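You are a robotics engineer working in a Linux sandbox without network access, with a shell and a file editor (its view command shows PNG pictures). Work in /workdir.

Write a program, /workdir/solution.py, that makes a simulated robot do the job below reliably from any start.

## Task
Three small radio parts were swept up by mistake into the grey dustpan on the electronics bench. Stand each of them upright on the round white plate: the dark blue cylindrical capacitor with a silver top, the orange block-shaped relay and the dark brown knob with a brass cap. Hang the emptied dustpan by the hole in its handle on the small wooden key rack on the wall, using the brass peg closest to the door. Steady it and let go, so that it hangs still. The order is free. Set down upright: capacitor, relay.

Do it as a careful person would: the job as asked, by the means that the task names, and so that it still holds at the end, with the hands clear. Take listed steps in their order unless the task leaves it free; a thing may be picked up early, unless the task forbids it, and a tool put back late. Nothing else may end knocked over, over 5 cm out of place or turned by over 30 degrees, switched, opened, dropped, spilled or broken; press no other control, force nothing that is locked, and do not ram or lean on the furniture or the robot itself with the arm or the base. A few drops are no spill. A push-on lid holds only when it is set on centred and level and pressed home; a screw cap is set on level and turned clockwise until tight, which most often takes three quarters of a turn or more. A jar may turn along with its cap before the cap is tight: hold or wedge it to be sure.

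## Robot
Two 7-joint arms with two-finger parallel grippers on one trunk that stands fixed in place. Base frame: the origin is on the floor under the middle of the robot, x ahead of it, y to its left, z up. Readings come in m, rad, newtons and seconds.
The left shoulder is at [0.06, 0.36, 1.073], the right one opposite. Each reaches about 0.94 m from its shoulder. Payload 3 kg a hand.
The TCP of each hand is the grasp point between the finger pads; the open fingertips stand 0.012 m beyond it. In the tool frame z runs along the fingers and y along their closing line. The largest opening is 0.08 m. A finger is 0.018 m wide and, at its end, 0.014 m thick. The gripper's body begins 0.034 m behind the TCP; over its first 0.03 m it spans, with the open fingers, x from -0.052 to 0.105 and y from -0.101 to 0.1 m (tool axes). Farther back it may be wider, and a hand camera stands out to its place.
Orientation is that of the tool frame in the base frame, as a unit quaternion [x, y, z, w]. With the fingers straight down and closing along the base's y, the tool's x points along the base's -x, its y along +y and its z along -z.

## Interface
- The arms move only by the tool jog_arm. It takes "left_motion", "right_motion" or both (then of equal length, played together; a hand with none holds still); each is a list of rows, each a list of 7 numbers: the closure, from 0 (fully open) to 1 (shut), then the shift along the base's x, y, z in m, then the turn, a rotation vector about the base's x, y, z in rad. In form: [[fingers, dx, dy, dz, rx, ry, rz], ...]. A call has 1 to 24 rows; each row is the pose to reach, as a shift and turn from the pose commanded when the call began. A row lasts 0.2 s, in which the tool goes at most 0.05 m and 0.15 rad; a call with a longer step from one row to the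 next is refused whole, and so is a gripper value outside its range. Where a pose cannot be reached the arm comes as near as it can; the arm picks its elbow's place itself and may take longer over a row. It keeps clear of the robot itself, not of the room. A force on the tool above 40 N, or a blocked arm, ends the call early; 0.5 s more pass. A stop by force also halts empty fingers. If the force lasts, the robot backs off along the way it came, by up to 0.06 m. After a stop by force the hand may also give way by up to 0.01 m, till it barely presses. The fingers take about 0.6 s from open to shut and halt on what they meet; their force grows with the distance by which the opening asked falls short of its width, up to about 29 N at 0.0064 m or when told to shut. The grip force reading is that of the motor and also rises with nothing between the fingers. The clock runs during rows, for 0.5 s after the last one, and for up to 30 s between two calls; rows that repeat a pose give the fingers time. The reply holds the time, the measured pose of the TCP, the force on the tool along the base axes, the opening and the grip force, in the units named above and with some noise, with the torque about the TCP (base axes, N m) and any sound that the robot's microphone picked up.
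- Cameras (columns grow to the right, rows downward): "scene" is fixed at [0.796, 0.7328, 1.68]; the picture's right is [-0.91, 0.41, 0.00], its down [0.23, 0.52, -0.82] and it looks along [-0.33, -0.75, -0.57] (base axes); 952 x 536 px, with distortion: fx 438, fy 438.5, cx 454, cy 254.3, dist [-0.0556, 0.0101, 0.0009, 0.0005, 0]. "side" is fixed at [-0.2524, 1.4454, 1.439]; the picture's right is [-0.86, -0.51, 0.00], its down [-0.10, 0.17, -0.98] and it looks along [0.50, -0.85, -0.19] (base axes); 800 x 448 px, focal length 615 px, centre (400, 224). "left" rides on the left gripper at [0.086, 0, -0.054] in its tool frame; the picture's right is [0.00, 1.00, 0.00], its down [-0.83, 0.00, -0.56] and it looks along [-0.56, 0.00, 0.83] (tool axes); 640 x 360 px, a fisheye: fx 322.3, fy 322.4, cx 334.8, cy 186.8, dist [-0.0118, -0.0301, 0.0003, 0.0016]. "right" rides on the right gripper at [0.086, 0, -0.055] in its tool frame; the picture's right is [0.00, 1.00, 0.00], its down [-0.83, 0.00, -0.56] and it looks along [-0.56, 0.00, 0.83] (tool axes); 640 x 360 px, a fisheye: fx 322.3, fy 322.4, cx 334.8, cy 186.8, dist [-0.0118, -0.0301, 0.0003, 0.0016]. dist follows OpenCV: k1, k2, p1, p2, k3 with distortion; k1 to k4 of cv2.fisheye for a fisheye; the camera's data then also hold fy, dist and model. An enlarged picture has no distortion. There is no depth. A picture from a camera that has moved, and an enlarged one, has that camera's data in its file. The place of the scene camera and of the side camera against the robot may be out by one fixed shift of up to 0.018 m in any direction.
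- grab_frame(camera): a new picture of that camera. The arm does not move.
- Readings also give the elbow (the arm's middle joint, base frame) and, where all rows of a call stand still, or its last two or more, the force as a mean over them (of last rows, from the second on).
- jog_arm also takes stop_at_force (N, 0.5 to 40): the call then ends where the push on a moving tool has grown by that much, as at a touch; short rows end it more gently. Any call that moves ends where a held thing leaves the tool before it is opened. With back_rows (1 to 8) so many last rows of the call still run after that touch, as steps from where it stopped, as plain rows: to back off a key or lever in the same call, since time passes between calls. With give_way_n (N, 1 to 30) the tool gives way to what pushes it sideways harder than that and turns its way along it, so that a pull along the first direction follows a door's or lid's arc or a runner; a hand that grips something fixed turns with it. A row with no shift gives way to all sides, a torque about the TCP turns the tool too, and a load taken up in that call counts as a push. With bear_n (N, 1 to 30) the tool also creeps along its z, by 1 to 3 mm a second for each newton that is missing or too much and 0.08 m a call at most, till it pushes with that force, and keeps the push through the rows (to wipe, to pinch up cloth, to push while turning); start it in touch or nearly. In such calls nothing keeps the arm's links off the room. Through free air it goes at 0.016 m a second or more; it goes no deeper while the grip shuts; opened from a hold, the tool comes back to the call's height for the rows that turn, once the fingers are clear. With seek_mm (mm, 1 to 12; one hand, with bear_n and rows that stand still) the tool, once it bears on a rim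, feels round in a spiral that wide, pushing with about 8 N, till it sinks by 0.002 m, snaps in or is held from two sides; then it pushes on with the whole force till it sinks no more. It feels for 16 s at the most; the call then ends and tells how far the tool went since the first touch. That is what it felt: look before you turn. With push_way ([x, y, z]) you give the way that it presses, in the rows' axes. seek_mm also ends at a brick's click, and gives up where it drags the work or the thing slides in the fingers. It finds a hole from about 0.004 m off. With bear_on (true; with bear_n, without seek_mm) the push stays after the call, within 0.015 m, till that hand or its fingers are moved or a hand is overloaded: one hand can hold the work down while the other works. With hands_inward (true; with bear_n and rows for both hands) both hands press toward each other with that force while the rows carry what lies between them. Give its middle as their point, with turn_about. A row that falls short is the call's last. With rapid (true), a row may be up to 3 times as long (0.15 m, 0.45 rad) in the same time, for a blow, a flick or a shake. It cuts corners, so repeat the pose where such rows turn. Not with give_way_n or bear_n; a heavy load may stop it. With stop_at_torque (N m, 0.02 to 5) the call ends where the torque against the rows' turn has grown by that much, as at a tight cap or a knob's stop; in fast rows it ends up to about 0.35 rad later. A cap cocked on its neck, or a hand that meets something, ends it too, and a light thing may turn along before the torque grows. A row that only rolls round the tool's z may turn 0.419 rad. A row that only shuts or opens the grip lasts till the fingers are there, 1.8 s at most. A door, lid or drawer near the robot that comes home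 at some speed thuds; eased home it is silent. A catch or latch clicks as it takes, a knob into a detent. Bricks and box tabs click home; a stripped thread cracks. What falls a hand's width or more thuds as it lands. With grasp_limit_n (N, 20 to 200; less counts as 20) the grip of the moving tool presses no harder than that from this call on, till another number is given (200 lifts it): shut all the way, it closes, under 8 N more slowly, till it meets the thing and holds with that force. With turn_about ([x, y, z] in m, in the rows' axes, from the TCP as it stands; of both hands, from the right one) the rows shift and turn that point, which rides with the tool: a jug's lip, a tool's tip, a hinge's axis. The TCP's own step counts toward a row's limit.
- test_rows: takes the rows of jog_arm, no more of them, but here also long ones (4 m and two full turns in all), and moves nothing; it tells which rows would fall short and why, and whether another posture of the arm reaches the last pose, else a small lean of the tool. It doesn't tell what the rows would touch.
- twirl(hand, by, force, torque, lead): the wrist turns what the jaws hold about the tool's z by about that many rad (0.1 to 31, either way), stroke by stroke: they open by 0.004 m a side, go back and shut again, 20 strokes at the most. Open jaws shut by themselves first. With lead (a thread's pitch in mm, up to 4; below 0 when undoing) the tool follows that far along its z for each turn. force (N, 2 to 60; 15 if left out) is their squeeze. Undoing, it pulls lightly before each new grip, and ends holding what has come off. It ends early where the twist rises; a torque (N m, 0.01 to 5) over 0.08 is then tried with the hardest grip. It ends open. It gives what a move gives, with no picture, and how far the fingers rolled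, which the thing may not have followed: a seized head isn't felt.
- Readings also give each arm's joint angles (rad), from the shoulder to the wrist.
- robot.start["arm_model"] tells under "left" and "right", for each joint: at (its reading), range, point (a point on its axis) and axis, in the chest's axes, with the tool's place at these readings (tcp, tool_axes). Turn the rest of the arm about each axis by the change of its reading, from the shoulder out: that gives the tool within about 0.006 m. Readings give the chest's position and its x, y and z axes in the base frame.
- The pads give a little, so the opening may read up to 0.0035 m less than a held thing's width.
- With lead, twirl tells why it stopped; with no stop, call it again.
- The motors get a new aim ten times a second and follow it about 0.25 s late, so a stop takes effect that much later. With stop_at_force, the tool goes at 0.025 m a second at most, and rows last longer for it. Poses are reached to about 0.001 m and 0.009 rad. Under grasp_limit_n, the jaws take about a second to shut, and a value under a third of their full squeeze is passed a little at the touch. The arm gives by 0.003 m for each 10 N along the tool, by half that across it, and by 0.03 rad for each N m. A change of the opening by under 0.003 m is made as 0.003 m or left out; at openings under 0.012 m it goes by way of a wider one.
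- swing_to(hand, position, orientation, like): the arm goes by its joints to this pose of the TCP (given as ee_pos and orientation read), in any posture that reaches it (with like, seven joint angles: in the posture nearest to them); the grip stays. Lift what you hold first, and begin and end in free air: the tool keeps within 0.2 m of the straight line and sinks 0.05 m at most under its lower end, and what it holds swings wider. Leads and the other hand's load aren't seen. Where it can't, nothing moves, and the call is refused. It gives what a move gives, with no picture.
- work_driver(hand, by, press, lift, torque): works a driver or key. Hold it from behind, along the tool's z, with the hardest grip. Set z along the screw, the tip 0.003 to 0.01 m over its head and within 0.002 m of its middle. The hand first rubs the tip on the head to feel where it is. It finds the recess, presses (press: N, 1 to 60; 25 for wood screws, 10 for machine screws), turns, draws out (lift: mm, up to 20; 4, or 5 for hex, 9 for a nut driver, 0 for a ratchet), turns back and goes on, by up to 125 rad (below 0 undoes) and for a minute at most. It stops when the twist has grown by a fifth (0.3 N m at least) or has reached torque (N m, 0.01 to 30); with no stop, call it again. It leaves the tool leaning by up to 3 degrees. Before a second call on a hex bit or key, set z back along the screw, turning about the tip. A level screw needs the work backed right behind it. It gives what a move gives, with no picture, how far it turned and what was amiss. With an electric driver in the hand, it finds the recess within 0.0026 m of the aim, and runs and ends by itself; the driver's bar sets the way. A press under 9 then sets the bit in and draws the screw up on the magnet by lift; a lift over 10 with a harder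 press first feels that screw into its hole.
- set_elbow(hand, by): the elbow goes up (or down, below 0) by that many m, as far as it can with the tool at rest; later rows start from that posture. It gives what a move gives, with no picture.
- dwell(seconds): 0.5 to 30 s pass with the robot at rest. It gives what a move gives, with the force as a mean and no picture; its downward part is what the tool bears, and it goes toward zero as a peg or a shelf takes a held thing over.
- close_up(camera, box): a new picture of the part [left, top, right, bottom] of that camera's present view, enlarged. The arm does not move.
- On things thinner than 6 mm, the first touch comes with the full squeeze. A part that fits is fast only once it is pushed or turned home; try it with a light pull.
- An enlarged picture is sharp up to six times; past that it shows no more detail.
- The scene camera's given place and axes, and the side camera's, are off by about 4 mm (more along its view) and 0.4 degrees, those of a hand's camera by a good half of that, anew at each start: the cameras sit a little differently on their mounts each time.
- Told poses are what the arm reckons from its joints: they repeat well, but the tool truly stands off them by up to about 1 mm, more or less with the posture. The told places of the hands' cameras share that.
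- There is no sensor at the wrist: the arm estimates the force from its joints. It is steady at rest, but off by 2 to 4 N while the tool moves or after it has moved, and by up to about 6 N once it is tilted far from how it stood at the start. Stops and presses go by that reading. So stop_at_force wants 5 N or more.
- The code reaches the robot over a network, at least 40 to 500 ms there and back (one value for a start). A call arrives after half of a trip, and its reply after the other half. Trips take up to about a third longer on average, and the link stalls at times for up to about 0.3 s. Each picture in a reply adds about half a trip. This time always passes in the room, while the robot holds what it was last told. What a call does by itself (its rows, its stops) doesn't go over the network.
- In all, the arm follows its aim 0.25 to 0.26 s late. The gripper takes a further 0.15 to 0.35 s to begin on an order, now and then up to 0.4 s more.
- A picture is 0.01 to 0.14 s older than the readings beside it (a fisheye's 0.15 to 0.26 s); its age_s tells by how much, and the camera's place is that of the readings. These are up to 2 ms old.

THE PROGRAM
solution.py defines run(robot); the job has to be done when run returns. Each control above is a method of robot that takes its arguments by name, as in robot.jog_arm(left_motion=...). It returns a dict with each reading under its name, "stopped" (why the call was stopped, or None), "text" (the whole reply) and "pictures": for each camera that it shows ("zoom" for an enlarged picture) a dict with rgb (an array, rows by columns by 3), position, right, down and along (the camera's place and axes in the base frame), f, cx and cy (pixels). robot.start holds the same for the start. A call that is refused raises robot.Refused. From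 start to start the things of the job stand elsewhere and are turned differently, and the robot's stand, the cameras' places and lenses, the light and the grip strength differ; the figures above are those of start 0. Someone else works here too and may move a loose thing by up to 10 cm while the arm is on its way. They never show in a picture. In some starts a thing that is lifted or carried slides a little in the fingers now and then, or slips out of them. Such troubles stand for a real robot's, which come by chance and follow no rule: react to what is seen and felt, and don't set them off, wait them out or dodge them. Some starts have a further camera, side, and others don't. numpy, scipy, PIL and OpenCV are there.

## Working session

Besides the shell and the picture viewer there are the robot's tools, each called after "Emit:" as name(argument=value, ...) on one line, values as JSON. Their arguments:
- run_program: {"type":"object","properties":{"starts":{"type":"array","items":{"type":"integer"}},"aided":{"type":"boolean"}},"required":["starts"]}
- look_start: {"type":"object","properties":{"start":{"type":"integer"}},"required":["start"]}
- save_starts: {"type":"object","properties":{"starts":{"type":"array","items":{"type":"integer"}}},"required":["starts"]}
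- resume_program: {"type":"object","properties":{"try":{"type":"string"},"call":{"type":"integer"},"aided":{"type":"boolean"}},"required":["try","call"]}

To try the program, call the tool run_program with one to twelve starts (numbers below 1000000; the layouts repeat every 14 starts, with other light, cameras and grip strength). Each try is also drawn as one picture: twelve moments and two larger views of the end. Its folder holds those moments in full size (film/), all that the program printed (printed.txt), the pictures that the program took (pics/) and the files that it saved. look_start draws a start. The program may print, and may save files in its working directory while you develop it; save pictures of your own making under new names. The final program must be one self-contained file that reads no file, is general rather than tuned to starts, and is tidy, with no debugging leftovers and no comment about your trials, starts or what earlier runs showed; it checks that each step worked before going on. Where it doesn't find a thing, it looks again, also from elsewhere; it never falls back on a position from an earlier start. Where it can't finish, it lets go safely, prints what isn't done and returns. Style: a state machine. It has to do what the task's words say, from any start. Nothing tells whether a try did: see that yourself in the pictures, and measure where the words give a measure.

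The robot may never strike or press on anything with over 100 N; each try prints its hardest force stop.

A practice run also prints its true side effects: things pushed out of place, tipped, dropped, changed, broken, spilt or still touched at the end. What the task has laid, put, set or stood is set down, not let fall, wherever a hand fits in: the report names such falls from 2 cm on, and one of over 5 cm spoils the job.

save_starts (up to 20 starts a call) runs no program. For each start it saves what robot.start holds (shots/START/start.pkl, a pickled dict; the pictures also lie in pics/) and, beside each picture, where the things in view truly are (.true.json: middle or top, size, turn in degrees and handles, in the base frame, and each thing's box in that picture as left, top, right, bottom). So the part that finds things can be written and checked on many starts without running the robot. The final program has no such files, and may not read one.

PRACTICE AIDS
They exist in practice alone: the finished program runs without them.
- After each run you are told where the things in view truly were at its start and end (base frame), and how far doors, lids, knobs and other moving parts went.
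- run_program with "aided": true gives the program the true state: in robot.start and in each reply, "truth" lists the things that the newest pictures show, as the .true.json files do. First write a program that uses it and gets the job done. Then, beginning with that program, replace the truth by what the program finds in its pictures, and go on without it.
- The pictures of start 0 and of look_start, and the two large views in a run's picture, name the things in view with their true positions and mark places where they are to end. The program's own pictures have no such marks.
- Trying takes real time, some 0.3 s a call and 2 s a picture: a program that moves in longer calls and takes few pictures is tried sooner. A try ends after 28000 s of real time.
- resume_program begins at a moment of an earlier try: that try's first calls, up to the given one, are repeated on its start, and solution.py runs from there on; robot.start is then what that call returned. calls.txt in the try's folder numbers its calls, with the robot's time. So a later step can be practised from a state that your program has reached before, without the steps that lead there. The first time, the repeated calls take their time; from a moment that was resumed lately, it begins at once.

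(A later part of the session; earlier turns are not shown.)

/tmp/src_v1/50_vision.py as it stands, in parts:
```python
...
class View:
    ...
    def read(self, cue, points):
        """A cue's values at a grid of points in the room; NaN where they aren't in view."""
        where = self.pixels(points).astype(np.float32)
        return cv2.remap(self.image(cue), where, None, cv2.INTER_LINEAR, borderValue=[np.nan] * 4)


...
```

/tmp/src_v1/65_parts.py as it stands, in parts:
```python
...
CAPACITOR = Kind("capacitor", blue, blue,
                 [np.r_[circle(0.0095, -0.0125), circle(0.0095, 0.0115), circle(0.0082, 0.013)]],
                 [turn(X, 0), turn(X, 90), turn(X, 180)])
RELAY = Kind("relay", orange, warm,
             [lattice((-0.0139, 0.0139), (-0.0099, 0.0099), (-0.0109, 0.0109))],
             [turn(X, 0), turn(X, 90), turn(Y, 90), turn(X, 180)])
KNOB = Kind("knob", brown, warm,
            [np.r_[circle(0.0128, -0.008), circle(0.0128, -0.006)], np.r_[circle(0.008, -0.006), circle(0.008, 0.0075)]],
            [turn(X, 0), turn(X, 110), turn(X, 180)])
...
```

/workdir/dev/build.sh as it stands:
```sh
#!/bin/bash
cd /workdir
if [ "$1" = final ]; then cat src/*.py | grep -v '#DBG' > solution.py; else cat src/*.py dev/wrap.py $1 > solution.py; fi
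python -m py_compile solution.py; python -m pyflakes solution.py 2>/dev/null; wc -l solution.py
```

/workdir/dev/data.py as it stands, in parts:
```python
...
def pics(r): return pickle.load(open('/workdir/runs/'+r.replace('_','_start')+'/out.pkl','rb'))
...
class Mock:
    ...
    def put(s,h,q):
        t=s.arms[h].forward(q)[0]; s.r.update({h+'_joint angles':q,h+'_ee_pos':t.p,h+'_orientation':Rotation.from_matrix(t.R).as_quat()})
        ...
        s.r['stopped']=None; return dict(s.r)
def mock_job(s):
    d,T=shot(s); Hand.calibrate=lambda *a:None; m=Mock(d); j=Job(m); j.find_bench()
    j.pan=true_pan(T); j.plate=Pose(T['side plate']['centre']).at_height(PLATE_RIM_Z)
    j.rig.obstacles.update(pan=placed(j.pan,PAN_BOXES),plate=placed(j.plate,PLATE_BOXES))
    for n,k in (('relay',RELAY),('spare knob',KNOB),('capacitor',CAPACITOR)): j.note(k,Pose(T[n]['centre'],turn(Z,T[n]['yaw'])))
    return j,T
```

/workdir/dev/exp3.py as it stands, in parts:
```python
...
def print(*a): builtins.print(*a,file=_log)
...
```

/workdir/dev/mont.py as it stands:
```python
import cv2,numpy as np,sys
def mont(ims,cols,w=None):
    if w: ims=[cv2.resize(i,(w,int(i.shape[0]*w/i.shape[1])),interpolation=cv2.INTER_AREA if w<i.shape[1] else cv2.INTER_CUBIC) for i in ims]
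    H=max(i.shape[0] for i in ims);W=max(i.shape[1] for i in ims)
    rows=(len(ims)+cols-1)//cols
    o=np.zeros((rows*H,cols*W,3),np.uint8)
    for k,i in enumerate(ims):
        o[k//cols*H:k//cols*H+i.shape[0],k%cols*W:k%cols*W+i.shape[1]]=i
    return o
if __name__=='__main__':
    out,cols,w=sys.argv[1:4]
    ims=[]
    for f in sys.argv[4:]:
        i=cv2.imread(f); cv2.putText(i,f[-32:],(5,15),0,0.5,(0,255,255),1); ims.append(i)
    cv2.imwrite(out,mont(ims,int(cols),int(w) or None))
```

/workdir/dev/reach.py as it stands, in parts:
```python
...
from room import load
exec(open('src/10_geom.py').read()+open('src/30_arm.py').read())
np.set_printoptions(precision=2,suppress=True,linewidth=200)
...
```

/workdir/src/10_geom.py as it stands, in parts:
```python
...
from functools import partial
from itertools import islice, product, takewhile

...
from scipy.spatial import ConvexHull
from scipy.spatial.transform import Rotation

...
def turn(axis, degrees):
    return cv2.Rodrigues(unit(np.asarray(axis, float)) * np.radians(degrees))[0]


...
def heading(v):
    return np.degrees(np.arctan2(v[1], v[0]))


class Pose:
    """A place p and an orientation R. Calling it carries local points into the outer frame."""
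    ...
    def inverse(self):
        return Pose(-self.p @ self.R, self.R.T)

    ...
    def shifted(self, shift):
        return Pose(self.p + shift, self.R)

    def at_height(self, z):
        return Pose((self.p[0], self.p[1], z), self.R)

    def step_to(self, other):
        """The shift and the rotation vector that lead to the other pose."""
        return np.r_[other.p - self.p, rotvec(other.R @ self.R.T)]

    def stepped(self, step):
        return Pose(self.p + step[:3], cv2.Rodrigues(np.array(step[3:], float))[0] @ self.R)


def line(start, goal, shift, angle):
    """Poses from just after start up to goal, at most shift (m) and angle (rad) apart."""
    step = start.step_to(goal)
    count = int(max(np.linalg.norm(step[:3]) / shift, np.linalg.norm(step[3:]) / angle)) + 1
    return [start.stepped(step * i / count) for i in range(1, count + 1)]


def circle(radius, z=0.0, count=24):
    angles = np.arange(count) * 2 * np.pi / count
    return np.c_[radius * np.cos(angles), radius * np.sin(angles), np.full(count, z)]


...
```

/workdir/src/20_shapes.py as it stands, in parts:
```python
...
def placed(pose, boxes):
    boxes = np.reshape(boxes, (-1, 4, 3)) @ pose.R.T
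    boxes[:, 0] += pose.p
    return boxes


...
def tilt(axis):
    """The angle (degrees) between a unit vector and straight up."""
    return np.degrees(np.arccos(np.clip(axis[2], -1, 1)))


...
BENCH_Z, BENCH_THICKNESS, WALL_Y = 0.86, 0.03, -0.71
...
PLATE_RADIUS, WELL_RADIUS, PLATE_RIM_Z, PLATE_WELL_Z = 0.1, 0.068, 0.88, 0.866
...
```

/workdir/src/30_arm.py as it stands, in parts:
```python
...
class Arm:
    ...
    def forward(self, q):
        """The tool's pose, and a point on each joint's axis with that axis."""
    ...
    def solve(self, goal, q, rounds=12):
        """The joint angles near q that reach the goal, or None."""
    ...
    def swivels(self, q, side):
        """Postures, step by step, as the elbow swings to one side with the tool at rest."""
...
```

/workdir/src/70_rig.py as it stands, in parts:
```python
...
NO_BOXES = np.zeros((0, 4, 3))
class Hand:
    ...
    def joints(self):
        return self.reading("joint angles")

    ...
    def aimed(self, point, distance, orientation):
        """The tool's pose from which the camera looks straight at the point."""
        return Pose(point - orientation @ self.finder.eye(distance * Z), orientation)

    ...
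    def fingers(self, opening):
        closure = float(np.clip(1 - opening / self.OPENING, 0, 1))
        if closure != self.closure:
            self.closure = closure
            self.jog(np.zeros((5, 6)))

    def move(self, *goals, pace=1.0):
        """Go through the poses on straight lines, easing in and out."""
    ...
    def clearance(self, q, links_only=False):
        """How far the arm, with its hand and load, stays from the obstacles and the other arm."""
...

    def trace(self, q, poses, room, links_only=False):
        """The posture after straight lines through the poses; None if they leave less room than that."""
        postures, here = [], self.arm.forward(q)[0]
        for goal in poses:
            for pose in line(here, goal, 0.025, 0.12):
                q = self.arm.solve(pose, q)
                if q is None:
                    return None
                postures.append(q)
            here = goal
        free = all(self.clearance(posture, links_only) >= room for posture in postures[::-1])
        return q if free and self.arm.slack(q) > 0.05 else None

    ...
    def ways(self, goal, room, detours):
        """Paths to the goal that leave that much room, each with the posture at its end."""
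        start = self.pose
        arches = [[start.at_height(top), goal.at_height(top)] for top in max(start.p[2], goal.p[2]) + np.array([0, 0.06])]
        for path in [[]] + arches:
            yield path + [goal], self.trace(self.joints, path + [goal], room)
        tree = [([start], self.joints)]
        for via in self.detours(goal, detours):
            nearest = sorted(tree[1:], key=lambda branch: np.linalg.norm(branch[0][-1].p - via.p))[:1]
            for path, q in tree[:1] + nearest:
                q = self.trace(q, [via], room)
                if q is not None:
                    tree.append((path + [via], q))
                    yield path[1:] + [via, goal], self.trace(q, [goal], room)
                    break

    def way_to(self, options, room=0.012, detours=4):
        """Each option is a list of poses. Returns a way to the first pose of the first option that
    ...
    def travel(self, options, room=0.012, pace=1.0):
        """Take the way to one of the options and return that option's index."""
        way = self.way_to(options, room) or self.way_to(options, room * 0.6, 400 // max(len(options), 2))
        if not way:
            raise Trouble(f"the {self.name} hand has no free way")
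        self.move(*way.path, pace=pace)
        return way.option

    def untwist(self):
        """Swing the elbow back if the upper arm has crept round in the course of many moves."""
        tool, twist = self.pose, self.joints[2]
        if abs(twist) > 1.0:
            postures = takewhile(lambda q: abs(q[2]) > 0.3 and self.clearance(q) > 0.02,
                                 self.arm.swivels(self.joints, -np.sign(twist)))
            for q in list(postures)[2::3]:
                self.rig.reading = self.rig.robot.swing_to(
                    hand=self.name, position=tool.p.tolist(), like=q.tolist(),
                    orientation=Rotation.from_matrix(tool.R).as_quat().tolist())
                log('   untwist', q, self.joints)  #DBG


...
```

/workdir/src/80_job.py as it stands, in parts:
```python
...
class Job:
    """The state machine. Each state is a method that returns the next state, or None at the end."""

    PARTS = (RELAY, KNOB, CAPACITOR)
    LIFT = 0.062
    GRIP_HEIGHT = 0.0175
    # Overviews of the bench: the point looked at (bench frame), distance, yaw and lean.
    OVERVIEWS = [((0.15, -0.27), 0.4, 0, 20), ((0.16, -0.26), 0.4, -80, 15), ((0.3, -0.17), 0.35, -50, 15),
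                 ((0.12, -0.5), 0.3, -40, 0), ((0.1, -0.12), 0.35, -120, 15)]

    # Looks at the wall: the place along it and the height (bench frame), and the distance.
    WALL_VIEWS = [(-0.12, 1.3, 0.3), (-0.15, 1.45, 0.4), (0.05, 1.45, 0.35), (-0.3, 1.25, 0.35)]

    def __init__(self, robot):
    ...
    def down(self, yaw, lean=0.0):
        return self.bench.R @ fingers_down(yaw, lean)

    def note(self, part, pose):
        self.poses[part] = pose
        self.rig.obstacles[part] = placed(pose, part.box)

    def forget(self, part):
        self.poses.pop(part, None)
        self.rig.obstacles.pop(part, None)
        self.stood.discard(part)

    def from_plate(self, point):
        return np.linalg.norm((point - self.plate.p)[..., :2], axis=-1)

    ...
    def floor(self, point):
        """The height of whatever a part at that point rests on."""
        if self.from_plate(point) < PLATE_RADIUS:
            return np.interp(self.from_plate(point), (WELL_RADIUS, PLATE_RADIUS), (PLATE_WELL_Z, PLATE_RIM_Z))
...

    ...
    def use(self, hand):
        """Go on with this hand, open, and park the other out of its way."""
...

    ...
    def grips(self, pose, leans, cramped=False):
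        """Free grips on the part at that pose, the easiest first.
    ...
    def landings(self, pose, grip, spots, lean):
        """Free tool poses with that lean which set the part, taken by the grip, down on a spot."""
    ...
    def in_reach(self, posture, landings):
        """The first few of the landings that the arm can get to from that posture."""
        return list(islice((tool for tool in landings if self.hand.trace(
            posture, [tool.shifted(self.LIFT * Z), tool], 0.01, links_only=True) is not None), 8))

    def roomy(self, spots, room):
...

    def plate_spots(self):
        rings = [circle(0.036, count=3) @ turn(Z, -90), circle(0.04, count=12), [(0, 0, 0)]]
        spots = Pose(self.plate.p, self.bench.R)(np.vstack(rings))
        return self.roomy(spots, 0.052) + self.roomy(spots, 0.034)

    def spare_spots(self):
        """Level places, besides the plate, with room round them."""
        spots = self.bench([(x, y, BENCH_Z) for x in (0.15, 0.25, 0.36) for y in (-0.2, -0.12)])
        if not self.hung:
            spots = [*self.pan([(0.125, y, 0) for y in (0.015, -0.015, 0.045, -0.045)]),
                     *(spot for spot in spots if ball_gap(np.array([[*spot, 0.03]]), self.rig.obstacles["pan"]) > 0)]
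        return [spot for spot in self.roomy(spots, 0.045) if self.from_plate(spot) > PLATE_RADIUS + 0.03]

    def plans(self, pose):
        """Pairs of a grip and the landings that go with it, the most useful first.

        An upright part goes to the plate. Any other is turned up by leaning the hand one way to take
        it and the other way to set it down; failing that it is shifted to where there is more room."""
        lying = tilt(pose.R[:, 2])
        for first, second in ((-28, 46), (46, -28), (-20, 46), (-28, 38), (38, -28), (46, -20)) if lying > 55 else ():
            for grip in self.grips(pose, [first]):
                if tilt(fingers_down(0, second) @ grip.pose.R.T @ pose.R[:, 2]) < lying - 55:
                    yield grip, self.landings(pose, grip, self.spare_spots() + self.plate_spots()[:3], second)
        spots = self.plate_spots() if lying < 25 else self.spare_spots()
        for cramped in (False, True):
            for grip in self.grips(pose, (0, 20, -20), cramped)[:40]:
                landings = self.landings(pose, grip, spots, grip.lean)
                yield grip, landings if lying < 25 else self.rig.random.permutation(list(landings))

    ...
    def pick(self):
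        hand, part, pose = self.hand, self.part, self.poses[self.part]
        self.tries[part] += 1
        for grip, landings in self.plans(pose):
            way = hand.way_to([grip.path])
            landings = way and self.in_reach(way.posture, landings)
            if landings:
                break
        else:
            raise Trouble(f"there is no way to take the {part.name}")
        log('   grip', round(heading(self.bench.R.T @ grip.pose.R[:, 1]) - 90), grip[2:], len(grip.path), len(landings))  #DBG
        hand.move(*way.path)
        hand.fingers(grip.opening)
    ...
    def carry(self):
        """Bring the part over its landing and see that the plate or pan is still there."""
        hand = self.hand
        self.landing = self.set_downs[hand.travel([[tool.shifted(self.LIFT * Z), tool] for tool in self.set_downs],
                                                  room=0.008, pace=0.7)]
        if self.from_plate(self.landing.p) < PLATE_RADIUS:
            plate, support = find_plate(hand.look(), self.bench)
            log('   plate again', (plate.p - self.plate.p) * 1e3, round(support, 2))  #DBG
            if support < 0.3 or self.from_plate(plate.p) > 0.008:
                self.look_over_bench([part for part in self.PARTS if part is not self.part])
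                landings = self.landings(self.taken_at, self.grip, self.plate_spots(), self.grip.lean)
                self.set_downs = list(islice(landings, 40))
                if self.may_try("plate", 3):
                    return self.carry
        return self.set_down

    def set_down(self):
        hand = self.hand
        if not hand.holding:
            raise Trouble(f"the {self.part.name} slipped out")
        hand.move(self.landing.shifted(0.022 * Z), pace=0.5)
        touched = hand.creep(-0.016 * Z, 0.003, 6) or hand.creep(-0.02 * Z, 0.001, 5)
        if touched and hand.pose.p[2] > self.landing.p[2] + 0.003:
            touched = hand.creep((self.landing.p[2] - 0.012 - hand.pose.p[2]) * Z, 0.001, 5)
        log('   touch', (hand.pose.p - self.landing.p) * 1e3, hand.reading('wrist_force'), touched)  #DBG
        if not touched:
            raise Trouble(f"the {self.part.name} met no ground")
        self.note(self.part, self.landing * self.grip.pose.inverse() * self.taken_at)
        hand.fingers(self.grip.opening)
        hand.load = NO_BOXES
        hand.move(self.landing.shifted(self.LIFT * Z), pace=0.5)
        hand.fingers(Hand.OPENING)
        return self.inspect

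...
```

```bash
cd /workdir && cat > dev/t11.py <<'E'
from data import *
P=pics('012_4'); 
for p in P:
    if p['state'].startswith('inspect'): print(p['state'],p['joints'])
p=[p for p in P if p['state']=='inspect capacitor'][0]
j,T=mock_job(4); B=j.bench; j.use(j.bench_hand); h=j.hand
for n,k in (('relay',RELAY),('spare knob',KNOB),('capacitor',CAPACITOR)): t=p['truth'][n]; j.note(k,Pose(t['centre'],turn(Z,t['yaw'])))
j.rig.robot.put('right',p['joints']); j.rig.reading=j.rig.robot.r; j.part=CAPACITOR
pose=j.poses[CAPACITOR]
q0=h.joints
for g in j.grips(pose,(0,20,-20))[:40:4]:
    w=h.way_to([g.path]); L=list(j.landings(pose,g,j.plate_spots(),g.lean))
    cl=[]
    for t in L if w else []:
        q=w.posture; m=1; here=h.arm.forward(q)[0]
        for goal in (t.shifted(0.062*Z),t):
            for ps in line(here,goal,0.025,0.12):
                q=q if q is None else h.arm.solve(ps,q); m=-1 if q is None else min(m,h.clearance(q,True))
            here=goal
        cl.append((round(m*1e3),*np.round(B.R.T@(t.p-j.plate.p)*1e3)[:2]))
    print(round(heading(B.R.T@g.pose.R[:,1])-90),g.lean,round(g.opening,3),len(L),np.array(sorted(set(cl))[-3:]).tolist())
E
cd dev; python t11.py
```

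```text
inspect relay [ 0.271  0.476  0.22   1.677 -0.124  0.997  1.92 ]
inspect relay [ 0.258 -0.185 -0.129  2.623 -0.03   0.709  0.496]
inspect knob [ 0.482  0.346  0.051  1.868 -0.021  0.934  1.934]
inspect knob [-0.068 -0.225  0.077  2.686  0.026  0.682  0.326]
inspect capacitor [ 0.168  0.192  0.396  2.112 -0.098  0.857  2.009]
inspect capacitor [ 0.155  0.201  0.403  2.098 -0.098  0.857  2.009]
inspect capacitor [ 0.07   0.215  0.49   2.089 -0.122  0.869  2.025]
inspect capacitor [ 0.007  0.244  0.527  2.129 -0.169  0.808  2.028]
inspect capacitor [-0.017  0.244  0.55   2.136 -0.178  0.803  2.035]
inspect capacitor [-0.96  -0.25   1.031  2.566  0.319  0.733  0.161]
0 0 0.035 16 [[-10.0, 35.0, 20.0], [-9.0, 31.0, -18.0], [-5.0, 20.0, -35.0]]
-23 20 0.026 33 [[-31.0, 35.0, 20.0], [-30.0, 20.0, -35.0], [-22.0, 20.0, -35.0]]
-180 0 0.035 16 []
-158 -20 0.026 19 []
```

```bash
cd /workdir && python - <<'E'
s=open('src/80_job.py').read()
a=s.index("    def plate_spots(self):"); b=s.index("    def spare_spots")
s=s[:a]+'''    def plate_spots(self):
        """Places on the plate; first those that leave the most room, also for the parts still to come."""
        spots = Pose(self.plate.p, self.bench.R @ turn(Z, 90))(np.vstack([circle(0.04), (0, 0, 0)]))
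        easy = [spot for spot in spots if self.in_reach(self.hand.joints, [Pose(spot, self.down(-30))])]
        taken = [pose.p for part, pose in self.poses.items()
                 if part is not self.part and self.from_plate(pose.p) < PLATE_RADIUS]

        def room(spot):
            return max((pdist(np.array([spot, *taken, *later])[:, :2]).min()
                        for later in combinations(easy, len(self.PARTS) - 1 - len(taken))), default=0)

        return sorted(self.roomy(spots, 0.034), key=lambda spot: -min(room(spot), 0.062))

'''+s[b:]
s=s.replace('''        lying = tilt(pose.R[:, 2])
''','''        lying, plate, spare = tilt(pose.R[:, 2]), self.plate_spots(), self.spare_spots()
''').replace("self.spare_spots() + self.plate_spots()[:3]","spare + plate[:3]").replace("spots = self.plate_spots() if lying < 25 else self.spare_spots()","spots = plate if lying < 25 else spare")
open('src/80_job.py','w').write(s)
s=open('src/10_geom.py').read()
s=s.replace('import islice','import combinations, islice').replace('from scipy.spatial.transform','from scipy.spatial.distance import pdist\nfrom scipy.spatial.transform')
open('src/10_geom.py','w').write(s)
E
cat > dev/t12.py <<'E'
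from data import *
def do_part(j,part):
    h=j.hand; j.part=part; pose=j.poses[part]; t0=time.time()
    h.travel([[h.aimed(pose.p,0.18,j.down(y))] for y in (-80,-110,-50,-20)])
    for n,(grip,landings) in enumerate(j.plans(pose)):
        way=h.way_to([grip.path]); landings=way and j.in_reach(way.posture,landings)
        if landings: break
    else: return f'{part.name} FAIL {time.time()-t0:.0f}s'
    h.move(*way.path); h.fingers(0.02); j.forget(part); h.load=placed(grip.pose.inverse()*pose,part.box)
    L=landings[h.travel([[t.shifted(j.LIFT*Z),t] for t in landings],room=0.008)]
    j.note(part,L*grip.pose.inverse()*pose); h.load=NO_BOXES; h.fingers(0.08)
    d=j.bench.R.T@(j.poses[part].p-j.plate.p)
    h.travel([[h.aimed(j.poses[part].p,f,j.down(y,l))] for y in (-20,-50,10,-80) for f,l in ((0.18,0),(0.15,0),(0.2,-20))])
    return f'{part.name} #{n} lean {grip.lean} path {len(grip.path)} at {heading(d):.0f}/{np.hypot(*d[:2])*1e3:.0f} tilt {tilt(j.poses[part].R[:,2]):.0f} {time.time()-t0:.0f}s'
if __name__=='__main__':
  for s in (0,3,4,10,12,13):
    j,T=mock_job(s); j.use(j.bench_hand); h=j.hand
    for pt,d,y,l in j.OVERVIEWS[:2]: h.travel([[h.aimed(j.bench((*pt,BENCH_Z)),d,j.down(y,l))]])
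    print(s,*[do_part(j,p) for p in j.PARTS],sep=' | ')
E
dev/build.sh; cd dev; python t12.py
```

```text
1505 solution.py
0 | relay #0 lean 0 path 2 at 120/40 tilt 0 1s | knob #0 lean 0 path 2 at -30/40 tilt 0 1s | capacitor #0 lean 0 path 2 at -135/40 tilt 0 1s
3 | relay #0 lean 0 path 2 at 120/40 tilt 0 1s | knob #0 lean 0 path 2 at 0/40 tilt 0 1s | capacitor #0 lean 0 path 2 at -165/40 tilt 0 1s
4 | relay #4 lean -20 path 2 at 120/40 tilt 0 1s | knob #0 lean 0 path 2 at -150/40 tilt 0 1s | capacitor FAIL 14s
10 | relay #0 lean 0 path 2 at 120/40 tilt 0 1s | knob #0 lean 0 path 2 at -30/40 tilt 0 1s | capacitor #0 lean 0 path 2 at 45/0 tilt 0 1s
12 | relay #0 lean 0 path 2 at 120/40 tilt 0 1s | knob #0 lean 0 path 2 at -30/40 tilt 0 1s | capacitor #0 lean 0 path 2 at -135/40 tilt 0 1s
13 | relay #0 lean 0 path 2 at 120/40 tilt 0 1s | knob #0 lean 0 path 2 at -30/40 tilt 0 1s | capacitor #0 lean 0 path 2 at -135/40 tilt 0 1s
```

```bash
cd /workdir && python - <<'E'
s=open('src/80_job.py').read()
s=s.replace("    LIFT = 0.062\n","    LIFT, HOVER = 0.062, 0.04\n")
s=s.replace("posture, [tool.shifted(self.LIFT * Z), tool], 0.01","posture, [tool.shifted(self.HOVER * Z), tool], 0.01")
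s=s.replace("[[tool.shifted(self.LIFT * Z), tool] for tool in self.set_downs]","[[tool.shifted(self.HOVER * Z), tool] for tool in self.set_downs]")
s=s.replace("hand.move(self.landing.shifted(self.LIFT * Z), pace=0.5)","hand.move(self.landing.shifted(self.HOVER * Z), pace=0.5)")
open('src/80_job.py','w').write(s)
s=open('src/70_rig.py').read()
s=s.replace('''        arches = [[start.at_height(top), goal.at_height(top)] for top in max(start.p[2], goal.p[2]) + np.array([0, 0.06])]
''','''        top, most = max(start.p[2], goal.p[2]), start.stepped(0.7 * start.step_to(goal))
        arches = [[start.at_height(top + rise), end.at_height(top + rise)]
                  for end, rise in ((most, 0), (goal, 0), (goal, 0.06))]
''')
open('src/70_rig.py','w').write(s)
E
sed -i 's/j.LIFT/j.HOVER/' dev/t12.py; dev/build.sh; cd dev; python t12.py
```

```text
1507 solution.py
0 | relay #0 lean 0 path 2 at 120/40 tilt 0 1s | knob #0 lean 0 path 2 at -30/40 tilt 0 1s | capacitor #0 lean 0 path 2 at -135/40 tilt 0 1s
3 | relay #0 lean 0 path 2 at 120/40 tilt 0 2s | knob #0 lean 0 path 2 at 0/40 tilt 0 1s | capacitor #0 lean 0 path 2 at -165/40 tilt 0 1s
4 | relay #4 lean -20 path 2 at 120/40 tilt 0 1s | knob #0 lean 0 path 2 at -165/40 tilt 0 1s | capacitor #0 lean 0 path 2 at 0/0 tilt 0 1s
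10 | relay #0 lean 0 path 2 at 45/0 tilt 0 2s | knob #0 lean 0 path 2 at 120/40 tilt 0 1s | capacitor #0 lean 0 path 2 at -15/40 tilt 0 1s
12 | relay #0 lean 0 path 2 at 120/40 tilt 0 1s | knob #0 lean 0 path 2 at -30/40 tilt 0 1s | capacitor #0 lean 0 path 2 at -135/40 tilt 0 1s
13 | relay #0 lean 0 path 2 at 120/40 tilt 0 1s | knob #0 lean 0 path 2 at -30/40 tilt 0 1s | capacitor #0 lean 0 path 2 at -135/40 tilt 0 1s
```

```bash
cd /workdir && python - <<'E'
s=open('src/80_job.py').read()
s=s.replace("easy = [spot for spot in spots if self.in_reach(self.hand.joints, [Pose(spot, self.down(-30))])]","""easy = [spot for spot in spots
                if any(self.hand.fits(Pose(spot + self.HOVER * Z, self.down(yaw))) for yaw in (0, -60))]""")
open('src/80_job.py','w').write(s)
s=open('src/70_rig.py').read()
s=s.replace('''    def trace(self''','''    def fits(self, pose, room=0.012):
        """Whether the arm has room at that pose, whatever the way there."""
        q = self.arm.solve(pose, self.joints, rounds=40)
        return q is not None and self.clearance(q) >= room

    def trace(self''')
open('src/70_rig.py','w').write(s)
E
cat > dev/t11.py <<'E'
from data import *
for s in (4,10):
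    j,T=mock_job(s); B=j.bench; j.use(j.bench_hand); h=j.hand
    for pt,d,y,l in j.OVERVIEWS[:2]: h.travel([[h.aimed(j.bench((*pt,BENCH_Z)),d,j.down(y,l))]])
    j.part=RELAY; pose=j.poses[RELAY]; h.travel([[h.aimed(pose.p,0.18,j.down(y))] for y in (-80,-110,-50,-20)])
    o=[]
    for sp in Pose(j.plate.p,B.R)(circle(0.04,count=12)):
        r=[]
        for hh in (0.04,0.003):
            q=h.arm.solve(Pose(sp+hh*Z,j.down(0)),h.joints,40); r+=[None] if q is None else [round(h.clearance(q,True)*1e3),round(h.clearance(q)*1e3),float(round(q[3],2))]
        o.append(r)
    print(s,o)
    print([round(heading(B.R.T@(p-j.plate.p))) for p in j.plate_spots()])
E
cd dev; python t11.py; python t12.py
```

```text
4 [[6, 6, 2.46, 2, -4, 2.47], [8, 8, 2.47, 6, -9, 2.48], [14, 14, 2.52, 16, -9, 2.53], [26, 26, 2.58, 32, -9, 2.59], [40, 28, 2.64, 50, -9, 2.66], [48, 28, 2.69, 62, -9, 2.71], [48, 28, 2.72, 52, -4, 2.73], [39, 23, 2.7, 37, -9, 2.71], [21, 8, 2.65, 18, -9, 2.67], [7, 7, 2.59, 3, -9, 2.6], [6, 6, 2.53, 2, -9, 2.54], [8, 8, 2.48, 7, -9, 2.49]]
[-90, -75, -60, -45, -30, -15, 0, 15, 30, 45, 150, -105, 60, -120, 165, 75, 135, -135, -150, 90, 105, -180, 120, -165, 0]
10 [[41, 28, 1.68, 60, -6, 1.69], [48, 28, 1.78, 65, -9, 1.79], [48, 28, 1.86, 77, -9, 1.87], [48, 28, 1.9, 79, -9, 1.91], [48, 23, 1.9, 79, -9, 1.91], [48, 9, 1.85, 62, -9, 1.86], [42, -11, 1.77, 42, -11, 1.78], [23, -13, 1.67, 23, -13, 1.68], [15, 1, 1.58, 15, -9, 1.59], [13, 13, 1.53, 13, -9, 1.54], [25, 25, 1.53, 25, -9, 1.55], [32, 28, 1.59, 44, -9, 1.6]]
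[90, 120, 135, 150, 165, 180, -165, -150, -135, -120, -105, -90, -75, -60, -45, -30, -15, 15, 30, 45, 60, 75, 0, 105, 0]
0 | relay #0 lean 0 path 2 at 120/40 tilt 0 1s | knob #0 lean 0 path 2 at -30/40 tilt 0 1s | capacitor #0 lean 0 path 2 at -135/40 tilt 0 0s
3 | relay #0 lean 0 path 2 at 30/40 tilt 0 2s | knob #0 lean 0 path 2 at 120/40 tilt 0 1s | capacitor #0 lean 0 path 2 at -165/40 tilt 0 1s
4 | relay #4 lean -20 path 2 at 150/40 tilt 0 1s | knob #0 lean 0 path 2 at 75/40 tilt 0 1s | capacitor FAIL 6s
10 | relay #0 lean 0 path 2 at -0/40 tilt 0 1s | knob #0 lean 0 path 2 at -150/40 tilt 0 1s | capacitor #0 lean 0 path 2 at 105/40 tilt 0 1s
12 | relay #0 lean 0 path 2 at 120/40 tilt 0 1s | knob #0 lean 0 path 2 at -30/40 tilt 0 1s | capacitor #0 lean 0 path 2 at -135/40 tilt 0 1s
13 | relay #0 lean 0 path 2 at 120/40 tilt 0 1s | knob #0 lean 0 path 2 at -30/40 tilt 0 1s | capacitor #0 lean 0 path 2 at -135/40 tilt 0 1s
```

```bash
cd /workdir && cat > dev/t11.py <<'E'
from t12 import *
j,T=mock_job(4); j.use(j.bench_hand); h=j.hand; B=j.bench
for pt,d,y,l in j.OVERVIEWS[:2]: h.travel([[h.aimed(j.bench((*pt,BENCH_Z)),d,j.down(y,l))]])
for p in j.PARTS: print(do_part(j,p),h.joints)
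pose=j.poses[CAPACITOR]; spots=j.plate_spots()
g=j.grips(pose,(0,))[0]
w=h.way_to([g.path]); L=list(j.landings(pose,g,spots,g.lean))
qs=list(h.arm.swivels(w.posture,-1))[::-1]+[w.posture]+list(h.arm.swivels(w.posture,1))
for q0 in qs[::4]:
    cl={}
    for t in L:
        q=q0; m=1; here=h.arm.forward(q)[0]
        for goal in (t.shifted(0.04*Z),t):
            for ps in line(here,goal,0.025,0.12):
                q=q if q is None else h.arm.solve(ps,q); m=-1 if q is None else min(m,h.clearance(q,True))
            here=goal
        k=round(heading(B.R.T@(t.p-j.plate.p))); cl[k]=max(cl.get(k,-1000),round(m*1e3))
    print(np.round(q0,1),cl)
E
cd dev; python t11.py
```

```text
relay #4 lean -20 path 2 at 150/40 tilt 0 1s [ 0.15  -0.216 -0.053  2.677 -0.018  0.68   0.455]
knob #0 lean 0 path 2 at 75/40 tilt 0 1s [-0.295 -0.459  0.624  2.881  0.144  0.364  0.531]
capacitor FAIL 7s [-0.449  0.309  1.032  2.128 -0.346  0.881  1.654]Traceback (most recent call last):
  File "/workdir/dev/t11.py", line 8, in <module>
    qs=list(h.arm.swivels(w.posture,-1))[::-1]+[w.posture]+list(h.arm.swivels(w.posture,1))
                          ^^^^^^^^^
AttributeError: 'NoneType' object has no attribute 'posture'
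```

```bash
cd /workdir && python - <<'E'
s=open('src/70_rig.py').read()
s=s.replace('''        tool, twist = self.pose, self.joints[2]
        if abs(twist) > 1.0:
            postures = takewhile(lambda q: abs(q[2]) > 0.3 and self.clearance(q) > 0.02,
                                 self.arm.swivels(self.joints, -np.sign(twist)))
            for q in list(postures)[2::3]:
''','''        tool, twist, room = self.pose, self.joints[2], min(0.02, self.clearance(self.joints) - 0.002)
        if abs(twist) > 0.55:
            postures = takewhile(lambda q: abs(q[2]) > 0.15 and self.clearance(q) > room,
                                 self.arm.swivels(self.joints, -np.sign(twist)))
            for q in reversed(list(postures)[::-3]):
''')
open('src/70_rig.py','w').write(s)
s=open('src/80_job.py').read()
s=s.replace('''        self.tries[part] += 1
''','''        self.tries[part] += 1
        hand.untwist()
''')
open('src/80_job.py','w').write(s)
s=open('dev/data.py').read()
s=s.replace("def mock_job(s):","""    def swing_to(s,hand,position,orientation,like): s.put(hand,np.array(like)); return dict(s.r)
def mock_job(s):""")
open('dev/data.py','w').write(s)
E
dev/build.sh; cd dev; python t12.py
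```

```text
1514 solution.py
0 | relay #0 lean 0 path 2 at 120/40 tilt 0 1s | knob #0 lean 0 path 2 at -30/40 tilt 0 1s | capacitor #0 lean 0 path 2 at -135/40 tilt 0 0s
3 | relay #0 lean 0 path 2 at 30/40 tilt 0 2s | knob #0 lean 0 path 2 at 120/40 tilt 0 1s | capacitor #0 lean 0 path 2 at -165/40 tilt 0 1s
4 | relay #4 lean -20 path 2 at 150/40 tilt 0 1s | knob #0 lean 0 path 2 at 75/40 tilt 0 1s | capacitor FAIL 6s
10 | relay #0 lean 0 path 2 at -0/40 tilt 0 1s | knob #0 lean 0 path 2 at -150/40 tilt 0 1s | capacitor #0 lean 0 path 2 at 105/40 tilt 0 1s
12 | relay #0 lean 0 path 2 at 120/40 tilt 0 1s | knob #0 lean 0 path 2 at -30/40 tilt 0 1s | capacitor #0 lean 0 path 2 at -135/40 tilt 0 0s
13 | relay #0 lean 0 path 2 at 120/40 tilt 0 1s | knob #0 lean 0 path 2 at -30/40 tilt 0 1s | capacitor #0 lean 0 path 2 at -135/40 tilt 0 0s
```

```bash
cd /workdir && sed -i 's/^    for n,(grip,landings) in/    h.untwist()\n&/' dev/t12.py && cat > dev/t13.py <<'E'
from t12 import *
from multiprocessing import Pool
def case(a):
    s,k,x,y,rest,yaw=a
    j,T=mock_job(s); j.use(j.bench_hand); h=j.hand; part=j.PARTS[k]
    for pt,d,yy,l in j.OVERVIEWS[:2]: h.travel([[h.aimed(j.bench((*pt,BENCH_Z)),d,j.down(yy,l))]])
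    for o,sp in zip([p for p in j.PARTS if p is not part],Pose(j.plate.p,j.bench.R@turn(Z,120))(circle(0.04,-0.002,3))): j.note(o,Pose(sp))
    R=j.pan.R@turn(Z,yaw)@part.rests[rest]; p=j.pan((x,y,0)); p[2]=j.floor(p)-(part.points@R[2]).min(); j.note(part,Pose(p,R))
    try: return a,do_part(j,part)
    except Trouble as e: return a,str(e)
if __name__=='__main__':
    j,T=mock_job(4); j.use(j.bench_hand); h=j.hand
    for pt,d,y,l in j.OVERVIEWS[:2]: h.travel([[h.aimed(j.bench((*pt,BENCH_Z)),d,j.down(y,l))]])
    print(*[do_part(j,p) for p in j.PARTS],sep=' | ')
    C=[(0,k,x,y,0,0) for k in (1,2) for x,y in ((0.025,-0.06),(0.017,-0.06),(0.06,-0.104),(0.02,-0.1),(0.03,-0.137),(0.02,0))]
    C+=[(0,k,x,y,1,yaw) for k in (0,2) for x,y,yaw in ((0.1,0,0),(0.1,-0.06,90),(0.03,-0.06,40),(0.06,-0.1,180),(-0.01,-0.24,50),(0.05,-0.15,130))]
    for a,r in Pool(os.cpu_count()).imap(case,C): print(a,r)
E
nproc; cd dev; OMP_NUM_THREADS=1 python t13.py
```

```text
2
relay #4 lean -20 path 2 at 150/40 tilt 0 1s | knob #0 lean 0 path 2 at 75/40 tilt 0 1s | capacitor #0 lean 0 path 2 at -120/40 tilt 0 1s
(0, 1, 0.025, -0.06, 0, 0) knob #0 lean 0 path 3 at -0/40 tilt 0 1s
(0, 1, 0.017, -0.06, 0, 0) knob #0 lean 20 path 3 at -0/40 tilt 0 1s
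(0, 1, 0.06, -0.104, 0, 0) knob #0 lean 0 path 2 at -0/40 tilt 0 0s
(0, 1, 0.02, -0.1, 0, 0) knob FAIL 1s
(0, 1, 0.03, -0.137, 0, 0) knob #0 lean 0 path 2 at -0/40 tilt 0 0s
(0, 1, 0.02, 0, 0, 0) knob #0 lean 20 path 3 at -0/40 tilt 0 1s
(0, 2, 0.025, -0.06, 0, 0) capacitor #0 lean 0 path 3 at -0/40 tilt 0 1s
(0, 2, 0.017, -0.06, 0, 0) capacitor #0 lean 20 path 3 at 0/40 tilt 0 1s
(0, 2, 0.06, -0.104, 0, 0) capacitor #0 lean 0 path 2 at -0/40 tilt 0 1s
(0, 2, 0.02, -0.1, 0, 0) capacitor FAIL 1s
(0, 2, 0.03, -0.137, 0, 0) capacitor FAIL 1s
(0, 2, 0.02, 0, 0, 0) capacitor #0 lean 20 path 3 at 0/40 tilt 0 1s
(0, 0, 0.1, 0, 1, 0) relay #0 lean 0 path 2 at 45/375 tilt 90 0s
(0, 0, 0.1, -0.06, 1, 90) relay #1 lean 0 path 2 at 66/350 tilt 90 1s
(0, 0, 0.03, -0.06, 1, 40) relay FAIL 0s
(0, 0, 0.06, -0.1, 1, 180) relay #0 lean 0 path 2 at 66/350 tilt 90 0s
(0, 0, -0.01, -0.24, 1, 50) the left hand has no free way
(0, 0, 0.05, -0.15, 1, 130) relay FAIL 0s
(0, 2, 0.1, 0, 1, 0) capacitor #0 lean 0 path 2 at 45/375 tilt 90 0s
(0, 2, 0.1, -0.06, 1, 90) capacitor #0 lean 0 path 2 at 45/375 tilt 90 0s
(0, 2, 0.03, -0.06, 1, 40) capacitor FAIL 0s
(0, 2, 0.06, -0.1, 1, 180) capacitor #0 lean 0 path 2 at 66/350 tilt 90 0s
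(0, 2, -0.01, -0.24, 1, 50) the left hand has no free way
(0, 2, 0.05, -0.15, 1, 130) capacitor FAIL 0s
```

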